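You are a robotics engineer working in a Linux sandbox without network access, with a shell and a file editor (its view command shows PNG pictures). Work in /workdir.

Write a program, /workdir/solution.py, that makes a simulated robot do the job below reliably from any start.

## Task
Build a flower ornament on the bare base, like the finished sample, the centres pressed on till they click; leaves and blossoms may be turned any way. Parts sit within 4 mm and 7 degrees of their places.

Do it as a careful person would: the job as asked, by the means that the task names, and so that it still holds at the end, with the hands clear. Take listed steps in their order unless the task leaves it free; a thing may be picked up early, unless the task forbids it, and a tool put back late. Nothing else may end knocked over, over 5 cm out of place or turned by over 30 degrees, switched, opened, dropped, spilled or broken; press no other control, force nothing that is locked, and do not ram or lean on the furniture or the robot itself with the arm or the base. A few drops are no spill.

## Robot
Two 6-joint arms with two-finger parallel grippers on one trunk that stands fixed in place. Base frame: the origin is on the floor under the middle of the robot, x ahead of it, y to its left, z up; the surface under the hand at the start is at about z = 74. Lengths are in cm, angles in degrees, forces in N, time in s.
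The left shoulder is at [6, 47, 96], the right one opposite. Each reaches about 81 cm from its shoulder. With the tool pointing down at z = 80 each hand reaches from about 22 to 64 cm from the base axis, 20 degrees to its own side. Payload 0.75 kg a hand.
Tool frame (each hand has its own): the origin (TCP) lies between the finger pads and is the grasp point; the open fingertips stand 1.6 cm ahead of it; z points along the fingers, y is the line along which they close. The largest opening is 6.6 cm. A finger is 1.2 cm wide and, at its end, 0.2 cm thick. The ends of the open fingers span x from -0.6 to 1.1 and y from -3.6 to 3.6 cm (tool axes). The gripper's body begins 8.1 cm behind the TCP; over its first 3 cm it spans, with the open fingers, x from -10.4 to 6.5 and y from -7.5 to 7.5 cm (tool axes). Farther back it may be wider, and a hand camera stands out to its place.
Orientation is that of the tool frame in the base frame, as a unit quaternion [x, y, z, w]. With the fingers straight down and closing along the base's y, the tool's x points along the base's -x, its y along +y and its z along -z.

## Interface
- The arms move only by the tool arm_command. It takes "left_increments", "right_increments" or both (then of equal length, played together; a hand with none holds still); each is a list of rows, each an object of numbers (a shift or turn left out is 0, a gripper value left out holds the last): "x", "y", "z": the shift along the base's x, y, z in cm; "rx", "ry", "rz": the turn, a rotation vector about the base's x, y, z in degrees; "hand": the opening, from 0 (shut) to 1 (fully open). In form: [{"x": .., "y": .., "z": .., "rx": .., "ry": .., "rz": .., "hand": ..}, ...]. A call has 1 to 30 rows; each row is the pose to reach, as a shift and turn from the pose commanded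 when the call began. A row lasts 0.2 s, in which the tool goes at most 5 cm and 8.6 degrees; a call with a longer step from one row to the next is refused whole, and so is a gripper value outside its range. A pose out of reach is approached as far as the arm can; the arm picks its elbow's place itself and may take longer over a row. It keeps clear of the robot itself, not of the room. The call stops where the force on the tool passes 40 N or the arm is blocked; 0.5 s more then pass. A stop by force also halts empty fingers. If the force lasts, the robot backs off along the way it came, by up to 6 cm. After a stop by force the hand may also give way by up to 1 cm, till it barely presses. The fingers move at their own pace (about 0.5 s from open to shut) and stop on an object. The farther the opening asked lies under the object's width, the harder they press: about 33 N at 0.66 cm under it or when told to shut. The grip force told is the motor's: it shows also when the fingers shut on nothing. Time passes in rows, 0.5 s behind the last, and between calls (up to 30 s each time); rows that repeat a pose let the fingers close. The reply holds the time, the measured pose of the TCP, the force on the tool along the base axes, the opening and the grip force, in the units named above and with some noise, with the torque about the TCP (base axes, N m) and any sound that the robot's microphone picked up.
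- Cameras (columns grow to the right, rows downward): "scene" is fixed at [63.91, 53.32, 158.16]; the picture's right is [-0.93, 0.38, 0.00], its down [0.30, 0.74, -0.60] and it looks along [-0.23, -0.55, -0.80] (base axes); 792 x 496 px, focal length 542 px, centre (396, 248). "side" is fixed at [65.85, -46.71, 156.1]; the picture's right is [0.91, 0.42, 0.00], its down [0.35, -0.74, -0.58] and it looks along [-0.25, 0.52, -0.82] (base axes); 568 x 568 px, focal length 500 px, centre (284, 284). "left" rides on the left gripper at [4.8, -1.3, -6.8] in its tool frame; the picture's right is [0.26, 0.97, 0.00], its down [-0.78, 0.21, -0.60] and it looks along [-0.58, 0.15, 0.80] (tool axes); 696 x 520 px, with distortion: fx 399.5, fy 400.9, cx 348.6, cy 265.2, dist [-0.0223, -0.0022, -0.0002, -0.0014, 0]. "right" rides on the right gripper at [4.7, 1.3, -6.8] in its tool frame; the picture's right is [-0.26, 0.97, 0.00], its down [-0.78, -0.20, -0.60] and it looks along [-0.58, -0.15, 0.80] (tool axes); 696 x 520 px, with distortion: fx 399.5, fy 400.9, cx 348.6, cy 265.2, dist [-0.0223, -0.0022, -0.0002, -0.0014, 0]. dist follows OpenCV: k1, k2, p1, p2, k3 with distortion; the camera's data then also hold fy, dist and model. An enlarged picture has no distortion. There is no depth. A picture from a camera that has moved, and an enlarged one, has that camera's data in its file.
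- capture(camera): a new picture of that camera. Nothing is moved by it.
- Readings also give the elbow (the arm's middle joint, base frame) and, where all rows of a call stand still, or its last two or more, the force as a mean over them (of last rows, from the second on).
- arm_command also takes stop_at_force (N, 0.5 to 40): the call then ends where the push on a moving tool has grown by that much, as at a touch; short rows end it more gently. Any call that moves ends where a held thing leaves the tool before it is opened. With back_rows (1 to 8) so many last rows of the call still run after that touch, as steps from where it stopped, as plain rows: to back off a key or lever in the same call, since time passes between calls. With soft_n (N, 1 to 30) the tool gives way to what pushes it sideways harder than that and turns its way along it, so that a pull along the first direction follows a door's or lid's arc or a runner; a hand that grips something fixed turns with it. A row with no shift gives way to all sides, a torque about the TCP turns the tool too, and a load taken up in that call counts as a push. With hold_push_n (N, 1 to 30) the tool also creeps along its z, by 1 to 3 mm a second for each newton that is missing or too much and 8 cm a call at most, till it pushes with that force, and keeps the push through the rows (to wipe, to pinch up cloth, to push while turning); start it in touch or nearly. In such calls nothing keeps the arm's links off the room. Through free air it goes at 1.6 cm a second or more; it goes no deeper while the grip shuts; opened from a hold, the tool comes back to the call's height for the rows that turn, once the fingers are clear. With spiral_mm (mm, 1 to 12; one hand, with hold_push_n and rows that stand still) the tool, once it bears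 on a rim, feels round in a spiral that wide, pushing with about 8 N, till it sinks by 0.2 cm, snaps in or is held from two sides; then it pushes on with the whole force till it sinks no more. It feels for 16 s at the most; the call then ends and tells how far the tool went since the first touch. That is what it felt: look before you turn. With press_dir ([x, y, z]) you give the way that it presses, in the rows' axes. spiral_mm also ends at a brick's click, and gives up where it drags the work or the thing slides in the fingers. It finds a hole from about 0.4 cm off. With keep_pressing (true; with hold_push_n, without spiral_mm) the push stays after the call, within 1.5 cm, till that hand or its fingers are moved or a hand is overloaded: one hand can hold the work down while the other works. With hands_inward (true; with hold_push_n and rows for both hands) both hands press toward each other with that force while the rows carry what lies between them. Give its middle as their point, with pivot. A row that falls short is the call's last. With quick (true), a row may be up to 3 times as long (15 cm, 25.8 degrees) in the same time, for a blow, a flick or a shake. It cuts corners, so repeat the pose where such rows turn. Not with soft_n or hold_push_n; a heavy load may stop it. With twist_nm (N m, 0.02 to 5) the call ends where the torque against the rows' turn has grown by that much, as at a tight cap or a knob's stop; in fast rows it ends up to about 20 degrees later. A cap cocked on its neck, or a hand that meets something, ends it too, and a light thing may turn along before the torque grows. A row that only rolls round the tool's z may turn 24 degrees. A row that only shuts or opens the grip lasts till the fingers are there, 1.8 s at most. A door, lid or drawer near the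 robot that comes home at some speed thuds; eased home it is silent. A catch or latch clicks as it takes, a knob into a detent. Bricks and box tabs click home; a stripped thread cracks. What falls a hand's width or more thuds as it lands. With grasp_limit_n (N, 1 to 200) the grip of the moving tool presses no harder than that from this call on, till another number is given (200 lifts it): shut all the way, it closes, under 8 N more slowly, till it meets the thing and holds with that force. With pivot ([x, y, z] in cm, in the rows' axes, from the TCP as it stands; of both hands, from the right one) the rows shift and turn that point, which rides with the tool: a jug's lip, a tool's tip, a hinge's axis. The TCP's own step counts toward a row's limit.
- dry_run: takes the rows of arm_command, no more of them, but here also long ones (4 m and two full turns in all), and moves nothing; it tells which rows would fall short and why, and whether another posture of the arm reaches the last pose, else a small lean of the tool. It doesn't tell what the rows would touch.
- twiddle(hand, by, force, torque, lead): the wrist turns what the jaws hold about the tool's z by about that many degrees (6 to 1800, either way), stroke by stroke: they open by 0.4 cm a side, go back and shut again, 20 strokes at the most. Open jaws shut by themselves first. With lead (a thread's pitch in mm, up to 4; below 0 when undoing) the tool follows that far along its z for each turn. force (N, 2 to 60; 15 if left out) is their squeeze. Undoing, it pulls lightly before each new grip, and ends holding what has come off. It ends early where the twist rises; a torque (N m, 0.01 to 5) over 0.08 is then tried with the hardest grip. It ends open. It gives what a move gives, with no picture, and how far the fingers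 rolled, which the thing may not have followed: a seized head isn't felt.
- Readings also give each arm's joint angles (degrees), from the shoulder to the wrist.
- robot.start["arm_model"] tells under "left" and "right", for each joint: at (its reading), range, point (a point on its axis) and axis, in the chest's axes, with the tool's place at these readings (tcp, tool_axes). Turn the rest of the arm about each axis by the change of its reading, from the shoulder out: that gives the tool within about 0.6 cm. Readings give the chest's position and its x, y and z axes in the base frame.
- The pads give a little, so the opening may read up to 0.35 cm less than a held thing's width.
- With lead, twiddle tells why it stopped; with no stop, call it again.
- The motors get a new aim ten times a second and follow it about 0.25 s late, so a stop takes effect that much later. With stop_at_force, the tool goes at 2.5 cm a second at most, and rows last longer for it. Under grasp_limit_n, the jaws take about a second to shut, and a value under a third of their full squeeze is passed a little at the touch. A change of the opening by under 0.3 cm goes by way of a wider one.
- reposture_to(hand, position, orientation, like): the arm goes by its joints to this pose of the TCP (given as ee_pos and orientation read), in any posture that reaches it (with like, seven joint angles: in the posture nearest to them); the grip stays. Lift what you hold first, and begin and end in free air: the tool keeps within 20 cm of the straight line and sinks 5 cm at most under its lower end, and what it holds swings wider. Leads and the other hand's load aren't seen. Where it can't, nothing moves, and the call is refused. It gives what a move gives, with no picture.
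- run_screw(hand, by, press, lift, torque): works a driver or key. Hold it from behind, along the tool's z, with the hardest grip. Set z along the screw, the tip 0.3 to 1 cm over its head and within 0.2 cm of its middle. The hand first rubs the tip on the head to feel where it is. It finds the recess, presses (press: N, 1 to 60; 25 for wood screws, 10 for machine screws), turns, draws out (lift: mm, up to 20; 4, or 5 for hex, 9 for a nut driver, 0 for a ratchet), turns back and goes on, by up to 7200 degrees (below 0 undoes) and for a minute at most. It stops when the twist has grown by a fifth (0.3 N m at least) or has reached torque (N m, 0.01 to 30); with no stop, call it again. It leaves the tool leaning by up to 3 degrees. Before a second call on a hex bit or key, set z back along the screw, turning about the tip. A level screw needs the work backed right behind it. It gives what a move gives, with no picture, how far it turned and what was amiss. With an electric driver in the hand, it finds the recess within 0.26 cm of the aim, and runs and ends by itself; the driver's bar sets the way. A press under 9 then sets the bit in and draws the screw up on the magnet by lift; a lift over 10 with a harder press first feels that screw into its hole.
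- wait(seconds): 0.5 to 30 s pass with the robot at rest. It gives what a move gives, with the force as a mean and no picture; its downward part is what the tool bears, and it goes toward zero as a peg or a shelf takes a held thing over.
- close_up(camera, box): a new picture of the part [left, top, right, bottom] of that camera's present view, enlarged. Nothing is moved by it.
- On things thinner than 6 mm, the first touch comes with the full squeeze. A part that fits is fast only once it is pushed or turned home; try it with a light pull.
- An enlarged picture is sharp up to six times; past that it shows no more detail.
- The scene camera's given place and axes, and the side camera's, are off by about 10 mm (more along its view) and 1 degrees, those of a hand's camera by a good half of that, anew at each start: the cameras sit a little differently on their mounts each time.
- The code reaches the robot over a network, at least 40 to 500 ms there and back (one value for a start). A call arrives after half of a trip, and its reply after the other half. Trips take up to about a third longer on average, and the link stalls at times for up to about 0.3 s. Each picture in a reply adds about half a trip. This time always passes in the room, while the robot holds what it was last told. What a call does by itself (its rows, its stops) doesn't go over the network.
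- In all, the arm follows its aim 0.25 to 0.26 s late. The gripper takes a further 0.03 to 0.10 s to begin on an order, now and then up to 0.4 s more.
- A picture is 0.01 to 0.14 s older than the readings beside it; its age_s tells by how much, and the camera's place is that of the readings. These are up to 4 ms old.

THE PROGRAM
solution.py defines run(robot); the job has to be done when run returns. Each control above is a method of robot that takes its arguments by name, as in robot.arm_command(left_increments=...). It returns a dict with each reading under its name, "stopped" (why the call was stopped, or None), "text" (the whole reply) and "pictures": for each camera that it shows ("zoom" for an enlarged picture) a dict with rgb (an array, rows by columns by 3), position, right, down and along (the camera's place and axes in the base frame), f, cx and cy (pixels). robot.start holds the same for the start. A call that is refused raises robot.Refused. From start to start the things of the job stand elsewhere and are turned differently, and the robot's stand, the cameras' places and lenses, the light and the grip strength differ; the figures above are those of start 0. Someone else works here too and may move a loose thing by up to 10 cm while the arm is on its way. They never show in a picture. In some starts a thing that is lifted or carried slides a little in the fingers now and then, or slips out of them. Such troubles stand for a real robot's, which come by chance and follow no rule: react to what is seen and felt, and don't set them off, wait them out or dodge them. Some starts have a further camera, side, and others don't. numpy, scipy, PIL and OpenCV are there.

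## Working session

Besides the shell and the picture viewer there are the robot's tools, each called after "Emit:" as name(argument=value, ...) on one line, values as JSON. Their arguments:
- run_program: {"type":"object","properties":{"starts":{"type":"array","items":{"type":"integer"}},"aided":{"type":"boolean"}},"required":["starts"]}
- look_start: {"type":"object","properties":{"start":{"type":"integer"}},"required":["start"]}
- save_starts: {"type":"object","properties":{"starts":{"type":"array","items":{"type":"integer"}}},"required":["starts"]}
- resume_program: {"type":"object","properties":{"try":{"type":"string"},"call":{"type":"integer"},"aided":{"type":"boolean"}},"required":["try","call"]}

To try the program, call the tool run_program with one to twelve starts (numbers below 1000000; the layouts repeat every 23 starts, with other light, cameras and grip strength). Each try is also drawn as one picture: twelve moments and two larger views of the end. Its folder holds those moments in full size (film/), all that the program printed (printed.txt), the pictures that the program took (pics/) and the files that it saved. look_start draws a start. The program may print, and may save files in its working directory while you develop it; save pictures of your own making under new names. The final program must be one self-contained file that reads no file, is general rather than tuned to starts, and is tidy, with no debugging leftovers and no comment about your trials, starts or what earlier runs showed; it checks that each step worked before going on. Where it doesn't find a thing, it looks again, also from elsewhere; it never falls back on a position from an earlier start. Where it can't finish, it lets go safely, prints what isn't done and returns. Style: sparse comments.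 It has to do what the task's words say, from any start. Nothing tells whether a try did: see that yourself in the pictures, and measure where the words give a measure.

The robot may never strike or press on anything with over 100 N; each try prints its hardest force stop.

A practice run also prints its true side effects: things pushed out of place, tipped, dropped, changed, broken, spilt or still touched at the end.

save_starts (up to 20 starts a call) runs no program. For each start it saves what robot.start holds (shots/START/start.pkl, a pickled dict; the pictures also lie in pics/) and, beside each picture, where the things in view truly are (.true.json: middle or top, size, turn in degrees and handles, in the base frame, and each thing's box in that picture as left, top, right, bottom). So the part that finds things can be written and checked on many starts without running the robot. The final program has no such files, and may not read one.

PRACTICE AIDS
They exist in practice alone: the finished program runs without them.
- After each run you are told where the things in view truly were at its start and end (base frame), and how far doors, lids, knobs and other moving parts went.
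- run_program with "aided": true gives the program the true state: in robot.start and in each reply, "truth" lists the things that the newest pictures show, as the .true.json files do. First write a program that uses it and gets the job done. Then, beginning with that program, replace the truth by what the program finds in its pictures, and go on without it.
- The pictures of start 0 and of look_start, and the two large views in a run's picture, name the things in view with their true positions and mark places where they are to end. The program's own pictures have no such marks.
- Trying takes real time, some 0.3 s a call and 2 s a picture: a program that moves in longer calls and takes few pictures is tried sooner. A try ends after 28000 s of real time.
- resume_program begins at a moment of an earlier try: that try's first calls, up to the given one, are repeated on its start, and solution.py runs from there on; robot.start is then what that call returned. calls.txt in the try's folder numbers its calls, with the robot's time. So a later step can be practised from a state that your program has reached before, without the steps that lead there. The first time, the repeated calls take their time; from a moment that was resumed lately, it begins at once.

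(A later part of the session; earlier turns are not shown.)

```bash
cd /workdir && cat src/50_finding.py; cat src/60_planning.py
```

```text
# ---------------------------------------------------------------- finding things in a view

def table_grid(step, far=78.0):
    x, y = np.meshgrid(np.arange(15, far, step), np.arange(-45, 45, step), indexing="ij")
    return np.stack([x, y, np.full(x.shape, TABLE)], -1)


def laid_out(view, image, points):
    """What a picture shows at a grid of points, and which of them it has in view."""
    uv, depth = view.project(points)
    seen = view.inside(uv, 2) & (depth > 3)
    return pick_pixels(image, uv) * seen, seen


def peaks(score, least, apart, most):
    score, found = score.copy(), []
    while len(found) < most and score.max() > least:
        i, j = np.unravel_index(np.argmax(score), score.shape)
        found.append((i, j))
        cv2.circle(score, (int(j), int(i)), int(apart), -1.0, -1)
    return found


def frame_mean(values, seen, inner, outer):
    """The mean of what is seen between two squares round each cell, with these half widths in cells."""
    def total(layer, half):
        return cv2.boxFilter(np.float32(layer), -1, (2 * half + 1,) * 2, normalize=False, borderType=cv2.BORDER_CONSTANT) if half else 0
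    area = (2 * outer + 1) ** 2 - (inner > 0) * (2 * inner + 1) ** 2
    return (total(values * seen, outer) - total(values * seen, inner)) / np.maximum(total(seen, outer) - total(seen, inner), 0.5 * area)


def bar_guesses(view, colour, length, width, height):
    """Rough poses of the long things of this colour and size that lie in a view, clear of its blockers."""
    step = 0.5 if width > 4 else 0.25
    grid, n = table_grid(step, 98) + 0.65 * height * UP, int((length / 2 + 4) / step)
    like = laid_out(view, view.likeness(colour), grid)[0]
    like[like > 0.2] *= ~hidden(view, None, grid[like > 0.2])
    around, yaws, scores = np.moveaxis(np.mgrid[-n:n + 1, -n:n + 1], 0, -1) * step, np.arange(0, 180, 5), []
    for yaw in yaws:
        out = (np.abs(around @ yawed(yaw)[:2, :2]) - [length / 2, width / 2]).max(-1)
        top, rim = out < 0, (out > 2 * step) & (out < 6 * step)
        scores.append(cv2.filter2D(like, -1, np.float32(top / top.sum() - 0.7 * rim / rim.sum()), borderType=cv2.BORDER_CONSTANT))
    best, score, found = np.argmax(scores, 0), np.max(scores, 0), []
    while score.max() > 0.25 and len(found) < 3:
        k = np.unravel_index(np.argmax(score), score.shape)
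        found.append(pose([*grid[k][:2], TABLE], yawed(yaws[best[k]])))
        score[np.all(np.abs(apply(inverse(found[-1]), grid)[..., :2]) < [0.85 * length, max(width, 3)], -1)] = 0
    return found


def slab_guesses(view):
    view = copy.copy(view)
    view.blockers = []
    return bar_guesses(view, "clay", *BASE.block)


def on_table(T):
    return pose([*T[:2, 3], TABLE], yawed(heading(T[:3, 0])))


def colour_at(view, image, points):
    values, seen = laid_out(view, image, np.asarray(points)[None])
    return float(values.sum() / max(seen.sum(), 1))


def hole_darkness(view, T):
    spots = np.vstack([ring(0.25, BASE_TOP, *hole, n=6) for hole, _, _ in FLOWERS])
    return -colour_at(view, np.log(view.hsv[..., 2] + 0.02), apply(T, spots))


def bloom(view, T):
    """How much of the finished flowers shows on a slab at this pose."""
    return np.mean([colour_at(view, view.likeness(colour), apply(T, ring(1.9, FOOT + length - 1, *hole)))
                    for hole, length, colour in FLOWERS if colour != "white"])


def spots_of(view, kind, colour, length):
    """Poses on the table where the colour stands out in a patch of the part's size."""
    if length:
        return bar_guesses(view, colour, length, 1.2, 1.1)
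    inner, outer = {"blossom": (7, 13), "leaf": (4, 11), "heart": (5, 11), "centre": (2, 7)}[kind]
    grid = table_grid(0.25) + 0.7 * UP
    like, seen = laid_out(view, view.likeness(colour), grid)
    rays = grid - view.camera.T[:3, 3]
    far = np.linalg.norm(rays, axis=2)
    seen &= (rays[..., 2] < -0.3 * far) & (view.f > 4 * far)

    def contrast(layer):
        return frame_mean(layer, seen, 0, inner) - frame_mean(layer, seen, outer, outer + 3)

    if colour == "white":
        light = np.log(laid_out(view, view.rgb.min(2), grid)[0] + 0.02) + 0.7
        lit_around = np.max([np.roll(frame_mean(light, seen, 0, 3), np.int32(17 * toward(a)[:2]), (0, 1)) for a in range(0, 360, 45)], 0)
        score = (frame_mean(like, seen, 0, inner) > 0.4) * (1.5 * contrast(light) + frame_mean(light, seen, 0, inner) - lit_around)
    else:
        score = contrast(like)
    return [pose(grid[k] - 0.7 * UP) for k in peaks(score * seen, 0.33, outer, 3 if kind == "blossom" else 8)]


def stem_spots(views):
    """Places where most views show something green and upright."""
    grid, votes, count = table_grid(0.25), 0, 0.4
    for view in views:
        levels = [laid_out(view, view.likeness("green"), grid + z * UP) for z in np.linspace(BASE_TOP + 0.5, 8.3, 5)]
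        seen = np.all([s for _, s in levels], 0)
        votes, count = votes + seen * np.mean([like for like, _ in levels], 0) ** 2, count + seen
        view.cache.clear()
    return [grid[k] for k in peaks(cv2.GaussianBlur(np.float32(votes / count), (0, 0), 1.5), 0.3, 13, 12)]


def all_turns(part, step=12):
    return np.arange(-PERIOD[part.kind] / 2, PERIOD[part.kind] / 2, step) if PERIOD[part.kind] else (0,)


def mean_agreement(views, body):
    """The agreement over several views, and the longest stretch of outline that one of them shows."""
    shares, lengths = np.transpose([agreement(view, body) for view in views])
    return float(shares @ lengths / (lengths.sum() + 1e-6)), float(lengths.max())


def likelihood(view, part):
    """How sure it is that a view shows this part just here, from 0 to 1."""
    share, length = agreement(view, part)
    if part.kind == "centre":
        top = apply(part.T, np.vstack([ring(0.2, 1.3, n=4), ring(0.7, 1.1, n=8)]))
        share *= ramp(colour_at(view, np.maximum(view.likeness("yellow"), view.likeness("glare")), top), 0.5, 0.9)
    return share * min(1, length / (4 * part.shape.radius))


def attitudes(kind):
    """How a part may lie after a fall."""
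    if kind == "stem":
        return [yawed(end) @ turn([0, np.radians(lean), 0]) for end in (0, 180) for lean in (88, 73, 103)]
    leans, step = ((90,), 15) if kind == "centre" else ((25, 50, 75), 45)
    return [np.eye(3)] + [turn(np.radians(lean) * toward(a)) for lean in leans for a in range(0, 360, step)]


def recognise(view, sort, poses):
    """The part that fits best near one of these poses, with its score; lying flat is taken to be likelier."""
    parts = [Part(*sort, T) for T in poses]
    values = {part: scan(view, part, 1.3, all_turns(part)) - 0.1 * part.awry for part in parts}
    for part in sorted(parts, key=values.get)[-4:]:
        if values[part] > 0.3:
            fit([(view, part)], (0.5, 0.4)[:2 * part.awry] + (0.3, 0.2, 0.12, 0.08))
            px = view.f / view.project(part.middle)[1]
            part.score = likelihood(view, part) * min(1, 0.5 + px / 22) * (1 - 0.07 * part.awry)
    part = max(parts, key=lambda part: part.score)  #D
    log("  spot", part, part.middle, heading(part.T[:3, 0]), angle_between(part.T[:3, 2], UP), view.f / view.project(part.middle)[1], part.score)  #D
    return max(parts, key=lambda part: part.score)


# ---------------------------------------------------------------- choosing how to hold and to place

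PAD = np.array([0.55, 0, 1.35])
FINGER_ENDS = np.array([(0.92, 0, 1.66), (-0.08, 0, 1.66)])
NEVER = -50.0
Way = collections.namedtuple("Way", "merit arm hold tilt to")


def ranked(ways):
    return sorted((way for way in ways if way.merit > NEVER), key=lambda way: -way.merit)


class Seat:
    """A place for a part: its pose on the base, on a stem's seat or on the table, how far it slides on, and how far in a close fit."""

    def __init__(self, kind, colour, on, local, travel, length=None):
        self.kind, self.colour, self.on, self.local, self.travel, self.length = kind, colour, on, local, travel, length
        self.part, self.after, self.firm, self.turns = None, None, False, kind != "heart" and on is not None
        self.rim = travel - SHOULDER * (kind == "leaf" and on is not None)

    @property
    def host(self):
        return self.on.part if isinstance(self.on, Seat) else self.on

    @property
    def T(self):
        return self.local if self.on is None else (self.host or self.on).T @ self.local

    def takes(self, part):
        return part.seat is None and part.sort == (self.kind, self.colour, self.length)

    def __str__(self):
        if isinstance(self.on, Seat):
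            return f"the {self.kind} on {self.on}"
        return f"the {self.length} cm stem" if self.length else f"the {self.colour} {self.kind}"


def seats_on(base):
    seats = [Seat("heart", colour, base, pose([*peg, BASE_TOP]), PEG_TOP - BASE_TOP) for peg, colour in HEARTS]
    for hole, length, colour in FLOWERS:
        stem = Seat("stem", "green", base, pose([*hole, FOOT]), BASE_TOP - FOOT, length)
        seats += [stem, Seat("leaf", "green", stem, pose([0, 0, length - COLLAR]), COLLAR),
                  Seat("blossom", colour, stem, pose([0, 0, length - SHOULDER]), SHOULDER),
                  Seat("centre", "yellow", stem, pose([0, 0, length - SHOULDER + BLOSSOM_HEIGHT]), SHOULDER - BLOSSOM_HEIGHT)]
        for before, seat in zip(seats[-4:], seats[-3:]):
            seat.after = before
    return seats


def holds(part):
    """Ways to take hold: the direction of approach in the part's frame, where along it the pads touch, and a merit."""
    if part.kind == "blossom":
        return [(36 * k, 0.57 * (-1) ** k, 0.0) for k in range(10)]
    if part.kind == "leaf":
        askew = {0: 0.0, 14: -0.15, 27: -0.7, 40: -1.3, 55: -2.2, 70: -2.2, 90: -1.5}
        return sorted({((end + side * off) % 360, 0.0, askew[off]) for end in (0, 180) for side in (1, -1) for off in askew})
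    if part.kind == "heart":
        lobes = [(end + 11 * k, 0.64 * np.sign(end), -0.6 * abs(k)) for end in (90, -90) for k in range(-2, 3)]
        flanks = [(along + 14 * k, -0.39 * np.sign(along), -0.8 * abs(k)) for along in (42, 138, -42, -138) for k in (0, 1, -1)]
        return lobes + flanks + [(along, -0.7 * np.sign(along), -2.0) for along in (16, 164, -16, -164)]
    return [(along, 0.0, 0.0) for along in range(0, 360, 12)]


def tilts(part, finely=False):
    """How the fingers may lean against the part's axis, each with its merit."""
    best, span, usual = (40, 45, (15, 27, 38, 47, 55, 63, 72, 82)) if part.length else (24, 24, (0, 10, 19, 26, 32, 37, 42, 48))
    return [(tilt, -min(2.0, ((tilt - best) / span) ** 2)) for tilt in (range(-8, 86, 4 if part.awry else 1) if finely else usual)]


def grasp(part, hold, tilt):
    """The tool's pose in the part's frame, and the width between the fingers."""
    along, at, _ = hold
    R = tool_axes(along, tilt)
    if part.length:
        return pose((part.length - 3.7) * UP - R @ PAD, R), 1.17
    across = np.vstack(part.shape.pieces) @ R[:, 1]
    at += 0.01 * np.clip(tilt - 5, 0, 30) * (part.kind == "leaf")
    place = at * toward(along) + (across.max() + across.min()) / 2 * R[:, 1] - R @ PAD
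    low, high = {"centre": (0.45, 0.5), "heart": (0.35, 0.58), "blossom": (0.25, 0.45), "leaf": (0.16, 0.26)}[part.kind]
    place[2] = np.interp(tilt, (33, 41), (low, high)) - (FINGER_ENDS @ R[2]).min()
    return pose(place, R), float(np.ptp(across))


def opening_for(width):
    return min(6.6, width + 1.4)


def merit(room, T, near=None):
    """How good a pose is to work in: 0 at best, under NEVER where it will not do."""
    joints = room.arm.kin.solve(T, near)
    comfort = ease(room.arm.kin, joints)
    if comfort < NEVER:
        return comfort
    gap = room.clearance(joints, working=True)
    return -99.0 if gap < 0.1 else comfort - 2.5 * ramp(gap, 1.3, 0.1) ** 2


def lookout_over(room, T):
    """A posture back from a grasp, from which the hand camera shows the part."""
    along = toward(heading(T[:3, 1]) - 90)
    slope = np.degrees(np.arctan2(-T[2, 2], T[:3, 2] @ along)) - 36
    for more, far in ((22, 7.5), (36, 7.5), (10, 7.5), (48, 7.5), (30, 5.0), (55, 5.0)):
        rise = np.radians(slope + more)
        joints = room.arm.kin.solve(shifted(T, far * (np.sin(rise) * UP - np.cos(rise) * along)), room.arm.kin.solve(T))
        if ease(room.arm.kin, joints, 0) > NEVER and room.clearance(joints) > 0.8:
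            return joints


class Planner:
    """Weighs the ways in which one part can be taken to its seat."""

    def __init__(self, bench, part, seat):
        self.bench, self.part, self.seat = bench, part, seat
        self.rooms, self.grasps = {}, {}

    def grasp(self, hold, tilt):
        if (hold, tilt) not in self.grasps:
            self.grasps[hold, tilt] = grasp(self.part, hold, tilt)
        return self.grasps[hold, tilt]

    def room(self, arm, width, seat=None, finished=False):
        key = (arm, round(width, 1), seat if seat and seat.on else None, finished)
        if key not in self.rooms:
            without = [self.part] + own_bodies(self.bench, seat)
            self.rooms[key] = self.bench.room(arm, opening_for(width), without, alone=True, finished=finished)
        return self.rooms[key]

    def taking(self, arm, hold, tilt, T, finished):
        """The merit of a hold on the part at a pose, as things stand or with the ornament finished."""
        inside, width = self.grasp(hold, tilt)
        room = self.room(arm, width, None, finished)
        value = merit(room, T @ inside)
        if value > NEVER:
            value = min(value, merit(room, shifted(T @ inside, 3 * UP)))
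        if value < NEVER or lookout_over(room, T @ inside) is None:
            return -99.0
        return value - 1.2 * self.bench.failed_holds[self.part.sort, arm, hold] - 4 * abs((T @ inside)[2, 1])

    def putting(self, arm, hold, tilt, seat):
        inside, width = self.grasp(hold, tilt)
        return placement(self.room(arm, width, seat), inside, seat)[0]

    def takings(self, finished=False, finely=False):
        """For each arm and tilt, the best few holds on the part where it is; the best of all first."""
        ways = []
        for arm, (tilt, liking) in itertools.product(self.bench.arms, tilts(self.part, finely or self.part.awry)):
            found = [(self.taking(arm, hold, tilt, self.part.T, finished) + hold[2] + liking, hold) for hold in holds(self.part)]
            ways += [Way(value, arm, hold, tilt, None) for value, hold in sorted(found, reverse=True)[:6 if self.part.kind == "heart" else 1]]
        return ranked(ways) or ([] if finely or finished or self.part.awry else self.takings(finely=True))

    def direct(self, takings):
        return ranked(Way(way.merit + self.putting(way.arm, way.hold, way.tilt, self.seat), *way[1:4], self.seat) for way in takings)

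    def ways(self):
        """Ways to the seat, or to a stop on the way there; the best first."""
        takings = self.takings()
        ways = self.direct(takings)
        return ways if ways and ways[0].merit > -3.2 else ranked(ways + self.relays(takings))

    def relays(self, takings):
        last = ranked(Way(self.putting(arm, hold, tilt, self.seat) + hold[2] + liking, arm, hold, tilt, self.seat) for arm in self.bench.arms
                      for tilt, liking in tilts(self.part) for hold in holds(self.part)[:1 if self.seat.turns else None])[:4]
        ways = []
        for stop in self.stops() if last and takings else ():
            there = ranked(Way(way.merit + self.putting(way.arm, way.hold, way.tilt, stop), *way[1:4], stop) for way in takings[:10])
            if there:
                on = max(way.merit + self.taking(way.arm, hold, way.tilt, stop.T, stop.on is None) + hold[2] * self.seat.turns
                         for way in last for hold in (holds(self.part) if self.seat.turns else [way.hold]))
                ways.append(there[0]._replace(merit=0.6 * (there[0].merit + on) - 2.2 if on > NEVER else on))
        return ranked(ways)

    def stops(self):
        """Places to put the part down on the way: empty holes for a stem, free spots on the table for the others."""
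        bench, part = self.bench, self.part
        if part.length:
            stems = [p.T[:3, 3] for p in bench.parts if p.length]
            stops = [Seat("stem", "green", bench.base, pose([*hole, FOOT]), BASE_TOP - FOOT, part.length) for hole, n, _ in FLOWERS if n != part.length]
            return [stop for stop in stops if min(flat(stop.T[:3, 3] - at) for at in stems) > 2]
        turns = {"heart": range(0, 360, 20), "leaf": range(0, 180, 15), "blossom": (0, 12, 24), "centre": (0,)}[part.kind]
        stops = [Seat(part.kind, part.colour, None, pose(spot, yawed(yaw)), 0.0) for spot in free_spots(bench, part) for yaw in turns]
        for stop in stops:
            stop.turns = part.kind == "centre"
        return stops


def free_spots(bench, part):
    """The roomiest places on the table for a part, handy to both arms."""
    balls = balls_of([body for body in bench.things() if body is not part])
    grid = table_grid(1.0).reshape(-1, 3)
    grid = np.array([p for p in grid if 22 < p[0] < 58 and abs(p[1]) < 25 and bench.floor(p) == TABLE])
    gap = np.array([(np.linalg.norm(balls[:, :2] - spot[:2], axis=1) - balls[:, 3]).min() for spot in grid]) - part.shape.radius
    worth = np.where(gap > min(1, gap.max() - 1), np.minimum(gap, 3.5) - 0.1 * np.linalg.norm((grid[:, :2] - [30, 0]) * [0.7, 1], axis=1), -99)
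    spots = []
    while len(spots) < 6 and worth.max() > NEVER:
        spots.append(grid[np.argmax(worth)])
        worth[np.linalg.norm(grid - spots[-1], axis=1) < 7] = -99
    return spots


def own_bodies(bench, seat):
    """What the fingers straddle or just clear, by design, when they work at a seat."""
    if seat is None or seat.on is None:
        return []
    if seat.kind == "heart":
        return [min(bench.pegs, key=lambda peg: flat(peg.T[:3, 3] - seat.T[:3, 3]))]
    return [p for p in bench.parts if p is seat.host or (p.parent is seat.host and seat.host is not bench.base and seat.host)]


def placement(room, inside, seat):
    """The merit of the best turn for a part on its seat, and that turn; inside is the tool's pose in the part's frame."""
    T, best = seat.T, (-99.0, 0.0)
    natural = radial(room.arm, T[:3, 3]) + 90 - heading((T @ inside)[:3, 1])
    for yaw in natural + np.arange(-72, 73, 9) if seat.turns else (0.0,):
        tool = T @ pose(R=yawed(yaw)) @ inside
        value = merit(room, tool)
        if value > best[0]:
            near = room.arm.kin.solve(tool)
            value = min([value] + [merit(room, shifted(tool, up * UP), near) for up in (seat.travel / 2 + 0.5, seat.travel + 2)])
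            best = max(best, (value, yaw))
    return best
```

```bash
cd /workdir && cat src/55_bench.py
```

```text
# ---------------------------------------------------------------- what is on the table

SURE = 0.8
KIT = {**{("blossom", colour, None): 1 for _, _, colour in FLOWERS}, **{("heart", colour, None): 1 for _, colour in HEARTS},
       ("leaf", "green", None): len(FLOWERS), ("centre", "yellow", None): len(FLOWERS), **{("stem", "green", n): 1 for n in LENGTHS}}


class Bench:
    """The cameras, the arms, and all that is known of the things on the table."""

    def __init__(self, robot):
        self.robot, self.lenses = robot, robot.start["pictures"]
        self.arms = [Arm(robot, hand) for hand in HANDS]
        self.gain = {name: white_balance(picture) for name, picture in self.lenses.items()}
        self.fixed = {name: Body(camera_pose(p), doubt(1.2, 1.2)) for name, p in self.lenses.items() if name not in HANDS}
        self.lookouts = {arm: lookouts(arm) for arm in self.arms}
        self.base, self.rack, self.stand = None, None, Body(pose([0, 0, 77.3]), shape=STAND)
        self.pegs, self.sample, self.parts, self.slots = [], [], [], {}
        # spots examined in this search; places where a close look found nothing; where parts fell; where one was missed last
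        self.tried, self.misses, self.falls, self.last_seen = [], [], [], None
        self.failed_holds = collections.Counter()

    def other(self, arm):
        return self.arms[arm is self.arms[0]]

    def loose(self):
        return [part for part in self.parts if part.parent is None]

    def things(self):
        return [body for body in (self.stand, self.base, self.rack) if body] + self.pegs + self.sample + self.parts

    def look(self, eye, points=None):
        """A view from an arm or from a fixed camera, enlarged on these points."""
        riding = isinstance(eye, Arm)
        name = eye.hand if riding else eye
        lens = self.lenses[name]
        size = np.array(lens["rgb"].shape[1::-1])
        low, width = np.zeros(2), size
        if points is not None:
            local = apply(inverse(eye.T @ eye.mount if riding else self.fixed[eye].T), points)
            uv = [lens["cx"], lens["cy"]] + lens["f"] * local[:, :2] / np.maximum(local[:, 2:], 1)
            uv = np.clip(uv, 0, size)
            width = np.clip((np.ptp(uv, axis=0) / size).max(), 1 / 6, 1) * size
            low = np.clip((uv.min(0) + uv.max(0) - width) / 2, 0, size - width)
        picture = self.robot.close_up(camera=name, box=[int(v) for v in (*low, *(low + width))])["pictures"]["zoom"]
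        if riding:
            eye.read = camera_pose(picture) @ inverse(eye.nominal_mount)
        blockers = self.blockers()
        return View(picture, Body(eye.mount, None, eye.frame) if riding else self.fixed[eye], self.gain[name], blockers)

    def blockers(self):
        arms = [body for arm in self.arms for body in arm.bodies()]
        return arms + [Twin(body) if any(body is arm.held for arm in self.arms) else body for body in self.things()]

    # moving

    def room(self, arm, opening=None, without=(), alone=False, other_also_at=(), finished=False):
        other, bodies = self.other(arm), self.things() + (ornament(self.base.T)[1:] if finished else [])
        bodies = [body for body in bodies if body is not arm.held and body not in without]
        balls = np.zeros((0, 4)) if alone else np.vstack([arm_balls(other, q, 1.0) for q in (other.joints, *other_also_at)])
        load = None if arm.held is None or arm.held in without else arm.held.shape.balls.copy()
        if load is not None:
            load[:, :3] = apply(arm.held.local, load[:, :3])
        return Room(arm, bodies, balls, arm.opening if opening is None else opening, load)

    def travel(self, arm, joints, opening=None, rest=2):
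        """Takes an arm to a posture, clear of all things; the other arm makes way if it has to."""
        self.make_way(arm, [joints])
        for attempt in range(2):
            way = self.room(arm, max(arm.opening, opening or 0)).route(arm.joints, joints)
            if way is not None:
                return arm.follow([q for via in way for q in (via, via)] + [joints], opening, rest)
            if attempt == 0:
                self.park(self.other(arm))
        raise Failed("no free way")

    def make_way(self, arm, postures):
        """Parks the other arm if it stands near one of these postures."""
        other = self.other(arm)
        mine, others = np.vstack([arm_balls(arm, q, 0) for q in postures]), arm_balls(other, other.joints, 0)
        if (np.linalg.norm(mine[:, None, :3] - others[:, :3], axis=2) - mine[:, 3:] - others[:, 3]).min() < 2.5:
            self.park(other)

    def park(self, arm):
        home = rest_posture(arm)
        if np.abs(arm.joints - home).max() > 0.15:
            way = self.room(arm).route(arm.joints, home)
            if way is None:
                raise Failed("no free way")
            arm.follow([q for via in way for q in (via, via)] + [home])

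    # finding the base, and learning the arms' errors from it

    def fit_slab(self, eye, guess):
        """A slab of the base's size, fitted to an enlarged view."""
        view = self.look(eye, apply(guess, BASE.cloud * [1.3, 1.8, 1]))
        view.camera, view.blockers = Body(view.camera.T), []
        slab = Body(guess, doubt((2, 2, 0.05 if self.base else 1), (0.2, 0.2, 6) if self.base else (1.2, 1.2, 6)), None, BASE, "clay")
        scan(view, slab, 3, range(-9, 10, 3))
        fit([(view, slab)], (1, 0.6, 0.4, 0.25, 0.15))
        return view, slab

    def find_base(self, views):
        """Tells the bare base from the sample by its flowers, and its front from its back by its holes."""
        about, slabs = pose(R=yawed(180)), []
        for eye, wide in views:
            for guess in slab_guesses(wide):
                view, slab = self.fit_slab(eye, guess)
                flowers, T = max(((bloom(wide, T), T) for T in (slab.T, slab.T @ about)), key=lambda pair: pair[0])
                if flowers < 0.3:
                    slab.local = slab.prior = max(slab.T, slab.T @ about, key=lambda T: hole_darkness(view, T))
                    fit([(view, slab)], (0.25, 0.15, 0.1))
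                    T = slab.T
                share, length = agreement(view, slab)
                slabs.append((share * min(length, 80), flowers, on_table(T)))
                log("slab", eye if isinstance(eye, str) else eye.hand, T[:3, 3], heading(T[:3, 0]), share, length, flowers)  #D
        slabs.sort(key=lambda slab: -slab[0])
        sample = next((T for score, flowers, T in slabs if flowers >= 0.3 and score > 12), None)
        if sample is not None:
            self.sample = ornament(sample)
        bare = [T for score, flowers, T in slabs if flowers < 0.3 and score > 32
                and (sample is None or flat(T[:3, 3] - sample[:3, 3]) > 9)]
        return bare[0] if bare else None

    def check_base(self):
        """Finds the base again if it no longer is where it was."""
        found = []
        for name in self.fixed:
            near = [T for T in slab_guesses(self.look(name)) if flat(T[:3, 3] - self.base.T[:3, 3]) < 13]
            for T in near:
                view, slab = self.fit_slab(name, T if T[:3, 0] @ self.base.T[:3, 0] > 0 else T @ pose(R=yawed(180)))
                found.append((np.prod(agreement(view, slab)) - np.prod(agreement(view, self.base)), on_table(slab.T)))
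        log("check base", [(gain, difference(self.base.T, T)) for gain, T in found])  #D
        for gain, T in sorted(found, key=lambda pair: -pair[0])[:1]:
            if gain > 20 and np.abs(apply(T, BASE.cloud) - apply(self.base.T, BASE.cloud)).max() > 0.6:
                self.set_base(T)

    def set_base(self, T):
        if self.base is None:
            self.base = Body(T, None, None, BASE, "clay")
            self.pegs = [Body(pose([*peg, BASE_TOP]), None, self.base, PEG, "wood") for peg, _ in HEARTS]
        self.base.local, self.base.prior = T.copy(), T.copy()

    def register(self, view, covariance, radius):
        """Fits the view's camera to the base; tells whether the base was well seen."""
        camera, view.camera = view.camera, Body(view.camera.T, covariance)
        base = Body(self.base.T, None, None, BASE, "clay")
        blockers, view.blockers = view.blockers, [b for b in view.blockers if b is not self.base]
        if camera.parent:
            view.blockers = [Body(inverse(camera.local), None, view.camera, b.shape) for b in blockers if b.parent is camera.parent]
        scan(view, base, radius)
        fit([(view, base)], (1.2, 0.8, 0.5, 0.3, 0.15, 0.08, 0.05))
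        share, length = agreement(view, base)
        log("  register", share, length)  #D
        view.blockers = blockers
        if share < 0.6 or length < 25:
            view.camera = camera
        return view.camera is not camera

    def calibrate(self):
        """Shows the base to each hand camera from many postures; gives those views."""
        calibration, views = Calibration(self.arms, self.base.T), []
        for arm in self.arms:
            pictures, good = [], 0
            for joints in base_lookouts(self.lookouts[arm], self.base.T, arm.joints):
                self.travel(arm, joints)
                view = self.look(arm)
                pictures.append(view.picture)
                views.append((view, arm, arm.read, arm.q))
                if self.register(view, doubt(2, 4), 6 if good < 3 else 2.5):
                    calibration.add_view(arm, view.picture, view.camera)
                    good += 1
                view.cache.clear()
                if len(pictures) % 4 == 0:
                    share, camera = fit_fingers(arm, pictures, arm.opening)
                    log("  fingers", share)  #D
                    if share > 0.5:
                        calibration.add_fingers(arm, camera)
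                if good:
                    left = calibration.solve()
                    log("  left", left)  #D
                    self.set_base(calibration.base)
                if good >= 7 and len(pictures) % 4 == 0 and arm in calibration.fingers:
                    break
            log("fix", np.degrees(arm.fix[:10]), arm.fix[10:13], np.degrees(arm.fix[13:]))  #D
            self.park(arm)
            if good < 4:
                raise Failed(f"the {arm.hand} camera did not make out the base")
        for view, arm, read, q in views:
            frame = Body(arm.true(read, q))
            view.camera, view.blockers = Body(arm.mount, None, frame), [Body(np.eye(4), None, frame, gripper(arm.opening))]
        return [view for view, *_ in views]

    # finding the loose parts

    def floor(self, place):
        """The height of what a part would lie on at a place; None on the sample."""
        if self.sample and covers(self.sample[0], place, 0.5):
            return None
        return TABLE + BASE_TOP * any(covers(block, place) for block in (self.base, self.rack) if block)

    def has_fallen(self, sort, place):
        return any(what == sort and flat(where - place) < 30 for what, where in self.falls)

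    def rivals(self, sort, place):
        """The known parts that a find at a place would have to be instead of."""
        return [p for p in self.loose() if flat(p.middle - place) < 1.6 + 0.5 * p.shape.radius
                and (p.sort == sort or not (p.length or self.has_fallen(sort, place)))]

    def lacking(self, least=SURE):
        """The sorts of the kit that are not all known as surely as this."""
        return [sort for sort, count in KIT.items() if count > sum(p.sort == sort and (p.score > least or bool(p.parent)) for p in self.parts)]

    def plain(self, view):
        """The view with its camera held fast, and only the arms and the tall things in its way."""
        view = copy.copy(view)
        view.camera = Body(view.camera.T)
        low = [p for p in self.loose() if not p.length or p.fallen]
        view.blockers = [b for b in view.blockers if b.shape.balls.size == 0] + [b for b in self.things() if b not in low]
        return view

    def poses_at(self, view, sort, spot):
        """How a part that shows at a spot may lie: flat on the table or, after a fall, anyhow and on the base or the rack too."""
        kind, _, length = sort
        shape, fallen, uv = SHAPES[length or kind], self.has_fallen(sort, spot[:3, 3]), view.project(spot[:3, 3] + 0.7 * UP)[0]
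        poses = []
        for R, level in itertools.product(attitudes(kind), (TABLE, TABLE + BASE_TOP)) if fallen else [(np.eye(3), TABLE)]:
            R = spot[:3, :3] @ R
            middle = view.on_plane(uv, apply(resting(shape, level * UP, R), shape.middle)[2])
            if self.floor(middle) == level and not hidden(view, None, middle[None])[0]:
                poses.append(resting(shape, np.r_[middle[:2], level], R))
        return poses

    def examine(self, view, sort, poses):
        part = recognise(view, sort, poses)
        part.score *= 0.75 ** sum(what == sort and flat(where - part.middle) < 1 for what, where in self.misses)
        part.fallen = self.has_fallen(sort, part.middle)
        return part

    def detect(self, view):
        """Adds the lacking parts that a view shows lying."""
        view = self.plain(view)
        for sort in self.lacking():
            for spot in spots_of(view, *sort) if sort[0] != "stem" or sort in dict(self.falls) else ():
                place = spot[:3, 3]
                px = view.f / view.project(place)[1]
                tried = sum(what == sort and flat(where - place) < 1.5 and px < 1.4 * then for what, where, then in self.tried)
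                poses = self.poses_at(view, sort, spot) if tried < 3 and all(p.score <= SURE for p in self.rivals(sort, place)) else []
                if poses:
                    self.tried.append((sort, place, px))
                    part = self.examine(view, sort, poses)
                    near = self.rivals(sort, part.middle)
                    if part.score > max([0.5] + [p.score for p in near]):
                        self.parts = [p for p in self.parts if p not in near] + [part]
        view.cache.clear()

    def confirm(self):
        """Takes a closer look at the doubtful parts, and drops those that are more than the kit has."""
        for part in [p for p in self.loose() if not p.length and p.score <= SURE and p.sort in self.lacking()]:
            place, scores = part.middle, []
            for eye in self.fixed:
                if part.score <= SURE and not hidden(View(self.lenses[eye], self.fixed[eye], 1, self.blockers()), part, place[None])[0]:
                    view = self.plain(self.look(eye, place + corners(-4 * np.ones(3), 4 * np.ones(3))))
                    closer = self.examine(view, part.sort, [part.T])
                    show("confirm", view, [closer])  #D
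                    scores.append(closer.score)
                    part.score = max(scores)
        for sort, count in KIT.items():
            ranked = sorted((p for p in self.parts if p.sort == sort), key=lambda p: -p.score - bool(p.parent))
            self.parts = [p for p in self.parts if p not in ranked[count:] and (p.score > 0.4 or p.parent)]

    def detect_stems(self, views):
        """Adds the stems that the views show standing, in the rack or in the base."""
        lengths = [n for n in LENGTHS if not any(p.length == n and p.parent for p in self.parts)]
        found = []
        for spot in stem_spots(views):
            if self.floor(spot) is None or any(p.length and p.parent and flat(p.T[:3, 3] - spot) < 2.5 for p in self.parts):
                continue
            ends = spot + np.outer([BASE_TOP, 16], UP)
            best = sorted((v for v in views if v.inside(v.project(ends)[0], 5).all() and v.project(ends)[1].min() > 5),
                          key=lambda v: -np.linalg.norm(np.subtract(*v.project(ends)[0])))[:4]
            best = [copy.copy(view) for view in best]
            for view in best:
                view.camera = Body(view.camera.T, doubt(0.1, 0.1))
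                view.blockers = [Body(pose(spot), shape=SOCKET), self.base] + [b for b in view.blockers if b.shape.balls.size == 0]
            for length in lengths if best else ():
                stem = Part("stem", "green", length, pose(spot + FOOT * UP))
                fit([(view, stem) for view in best], (0.5, 0.3, 0.2, 0.1))
                stem.score = mean_agreement(best, stem)[0]
                log("  stem", spot, length, stem.T[:2, 3], stem.score, len(best))  #D
                found += [stem] * (stem.score > 0.45)
            for view in best:
                view.cache.clear()
        stems, known = [], [p for p in self.loose() if p.length]
        for stem in sorted(found, key=lambda s: -s.score) + known:
            if not any(p.length == stem.length or flat(p.middle - stem.middle) < 2.5 for p in stems):
                stems.append(stem)
        self.parts = [p for p in self.parts if p not in known] + stems
        self.place_rack([p for p in stems if p in found and not covers(self.base, p.middle)])

    def place_rack(self, stems):
        """The rack is known by the stems that stand in it."""
        places = np.reshape([p.T[:3, 3] for p in stems], (-1, 3))
        shifts = [apply(inverse(self.rack.T), p.T[:3, 3]) - self.slots[p.length] for p in stems if p.length in self.slots]
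        if len(stems) > max(1, len(self.slots)) or len(stems) == len(LENGTHS):
            along = heading(places[0] - max(places, key=lambda p: flat(p - places[0])))
            self.rack = Body(on_table(pose(places.mean(0), yawed(along))), shape=RACK)
            self.slots = {p.length: apply(inverse(self.rack.T), p.T[:3, 3]) for p in stems}
        elif len(shifts) > 1 and np.ptp(shifts, axis=0).max() < 2:
            self.rack.local = on_table(self.rack.T @ pose(np.mean(shifts, 0)))

    def tiles(self, near):
        """Enlarged views that together cover the table, as far as the fixed cameras see it."""
        for x, y in sorted(itertools.product((32, 61), (-28, 0, 28)), key=lambda tile: flat(tile - near[:2])):
            for name in self.fixed:
                yield self.look(name, np.array([(x + i * 18, y + j * 17.5, TABLE) for i in (-1, 1) for j in (-1, 1)]))

    def sweep(self, near):
        """Views of the hand cameras that cover the table twice over, beginning around a place."""
        spots = table_grid(2.5, 72).reshape(-1, 3) + UP
        spots = spots[np.abs(spots[:, 1]) < 44]
        worth = 0.15 + np.exp(-(np.linalg.norm(spots - near, axis=1) / 14) ** 2)
        options = [(arm, joints, *in_sight(camera, spots)) for arm in self.arms for joints, camera in self.lookouts[arm]]
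        for _ in range(16):
            gains = [worth @ (seen * ramp(far, 55, 32)) for _, _, seen, far in options]
            arm, joints, seen, far = options.pop(int(np.argmax(gains)))
            if self.room(arm, alone=True).clearance(joints) > 3:
                self.travel(arm, joints)
                view = self.look(arm)
                worth[seen & (far < 45) & ~hidden(view, None, spots)] *= 0.2
                yield view

    def search(self, near, found):
        """Looks over the table, with the fixed cameras and then from the hands, till what is wanted is found."""
        self.tried = []
        for arm in self.arms:
            self.park(arm)
        if any(kind == "stem" for kind, _, _ in self.lacking(0)):
            views = [self.look(name) for name in self.fixed] + list(itertools.islice(self.sweep(near), 6))
            self.detect_stems(views)
            for view in views:
                self.detect(view)
        for view in () if found() else itertools.chain(self.tiles(near), self.sweep(near)):
            self.detect(view)
            if found():
                break
        for arm in self.arms:
            self.park(arm)
        self.confirm()

    def complete(self):
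        return not self.lacking(0) and all(kind == "stem" for kind, _, _ in self.lacking(0.7))

    def survey(self):
        for arm in self.arms:
            self.park(arm)
        wide = [(name, self.look(name)) for name in self.fixed]
        T = self.find_base(wide)
        for arm in self.arms * 2:
            if T is None:
                self.travel(arm, base_lookouts(self.lookouts[arm], pose([50, 0, TABLE]), arm.joints)[1 + len(wide)])
                wide.append((arm, self.look(arm)))
                T = self.find_base(wide[-1:])
                self.park(arm)
        if T is None:
            raise Failed("the bare base was not found")
        self.set_base(T)
        views = self.calibrate()
        for name in self.fixed:
            view = self.look(name, apply(self.base.T, BASE.cloud * [1.4, 2, 1]))
            if self.register(view, doubt(1.2, 1.2), 5):
                self.fixed[name].local = view.camera.T
        self.detect_stems(views + [view for eye, view in wide if eye in self.fixed])
        for view in views:
            self.detect(view)
        self.confirm()
        if not self.complete():
            self.search(self.base.T[:3, 3], self.complete)


def ornament(T):
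    """The bodies of a finished ornament at this pose."""
    bodies = [Body(T, shape=BASE)] + [Body(T @ pose([*peg, BASE_TOP]), shape=SHAPES["heart"]) for peg, _ in HEARTS]
    for hole, length, _ in FLOWERS:
        bodies.append(Body(T @ pose([*hole, FOOT]), shape=SHAPES[length]))
        bodies += [Body(T @ pose([*hole, FOOT + length - down]), shape=SHAPES[kind])
                   for kind, down in (("blossom", COLLAR), ("blossom", SHOULDER), ("centre", SHOULDER - BLOSSOM_HEIGHT))]
    return bodies


def lookouts(arm):
    """Postures high over the table, each with its camera's pose."""
    found = []
    for far, side, height, tilt, turned in itertools.product(range(26, 70, 8), range(-10, 101, 12), (97, 104), (-20, 0, 20, 40), (-35, 0, 35)):
        azimuth = arm.kin.side * side
        place = arm.kin.shoulder * [1, 1, 0] + far * toward(azimuth) + height * UP
        if place[0] < 18 or place[0] > 60 or abs(place[1]) > 45:
            continue
        T = pose(place, tool_axes(azimuth + turned, tilt))
        joints = arm.kin.solve(T)
        if ease(arm.kin, joints) > -1.2:
            found.append((joints, T @ arm.mount))
    return found


def in_sight(camera, points):
    """Which points a hand camera shows, clear of its own hand, and how far off they are."""
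    local = apply(inverse(camera), points)
    x, y = (local[..., k] / np.maximum(local[..., 2], 0.1) for k in (0, 1))
    return (np.abs(x) < 0.82) & (y > -0.6) & (y < 0.1), np.linalg.norm(local, axis=-1)


def base_lookouts(postures, base, now):
    """Postures that show the base and differ as much as they can, in batches of four that are quick to visit."""
    points, pool = apply(base, BASE.cloud), []
    for joints, camera in postures:
        seen, far = in_sight(camera, points)
        if seen.mean() > 0.7 and far.mean() < 46:
            pool.append(joints)
    chosen = [min(pool, key=lambda q: np.abs(q - np.mean(pool, 0)).sum())]
    while len(chosen) < 12:
        chosen.append(max(pool, key=lambda q: min(np.linalg.norm((q - c) * [2, 2, 2, 1, 1, 0.5]) for c in chosen)))
    tour = chosen[:1]
    for batch in (chosen[1:8], chosen[8:]):
        while batch:
            tour.append(batch.pop(int(np.argmin([np.abs(q - tour[-1]).max() for q in batch]))))
    return tour
```

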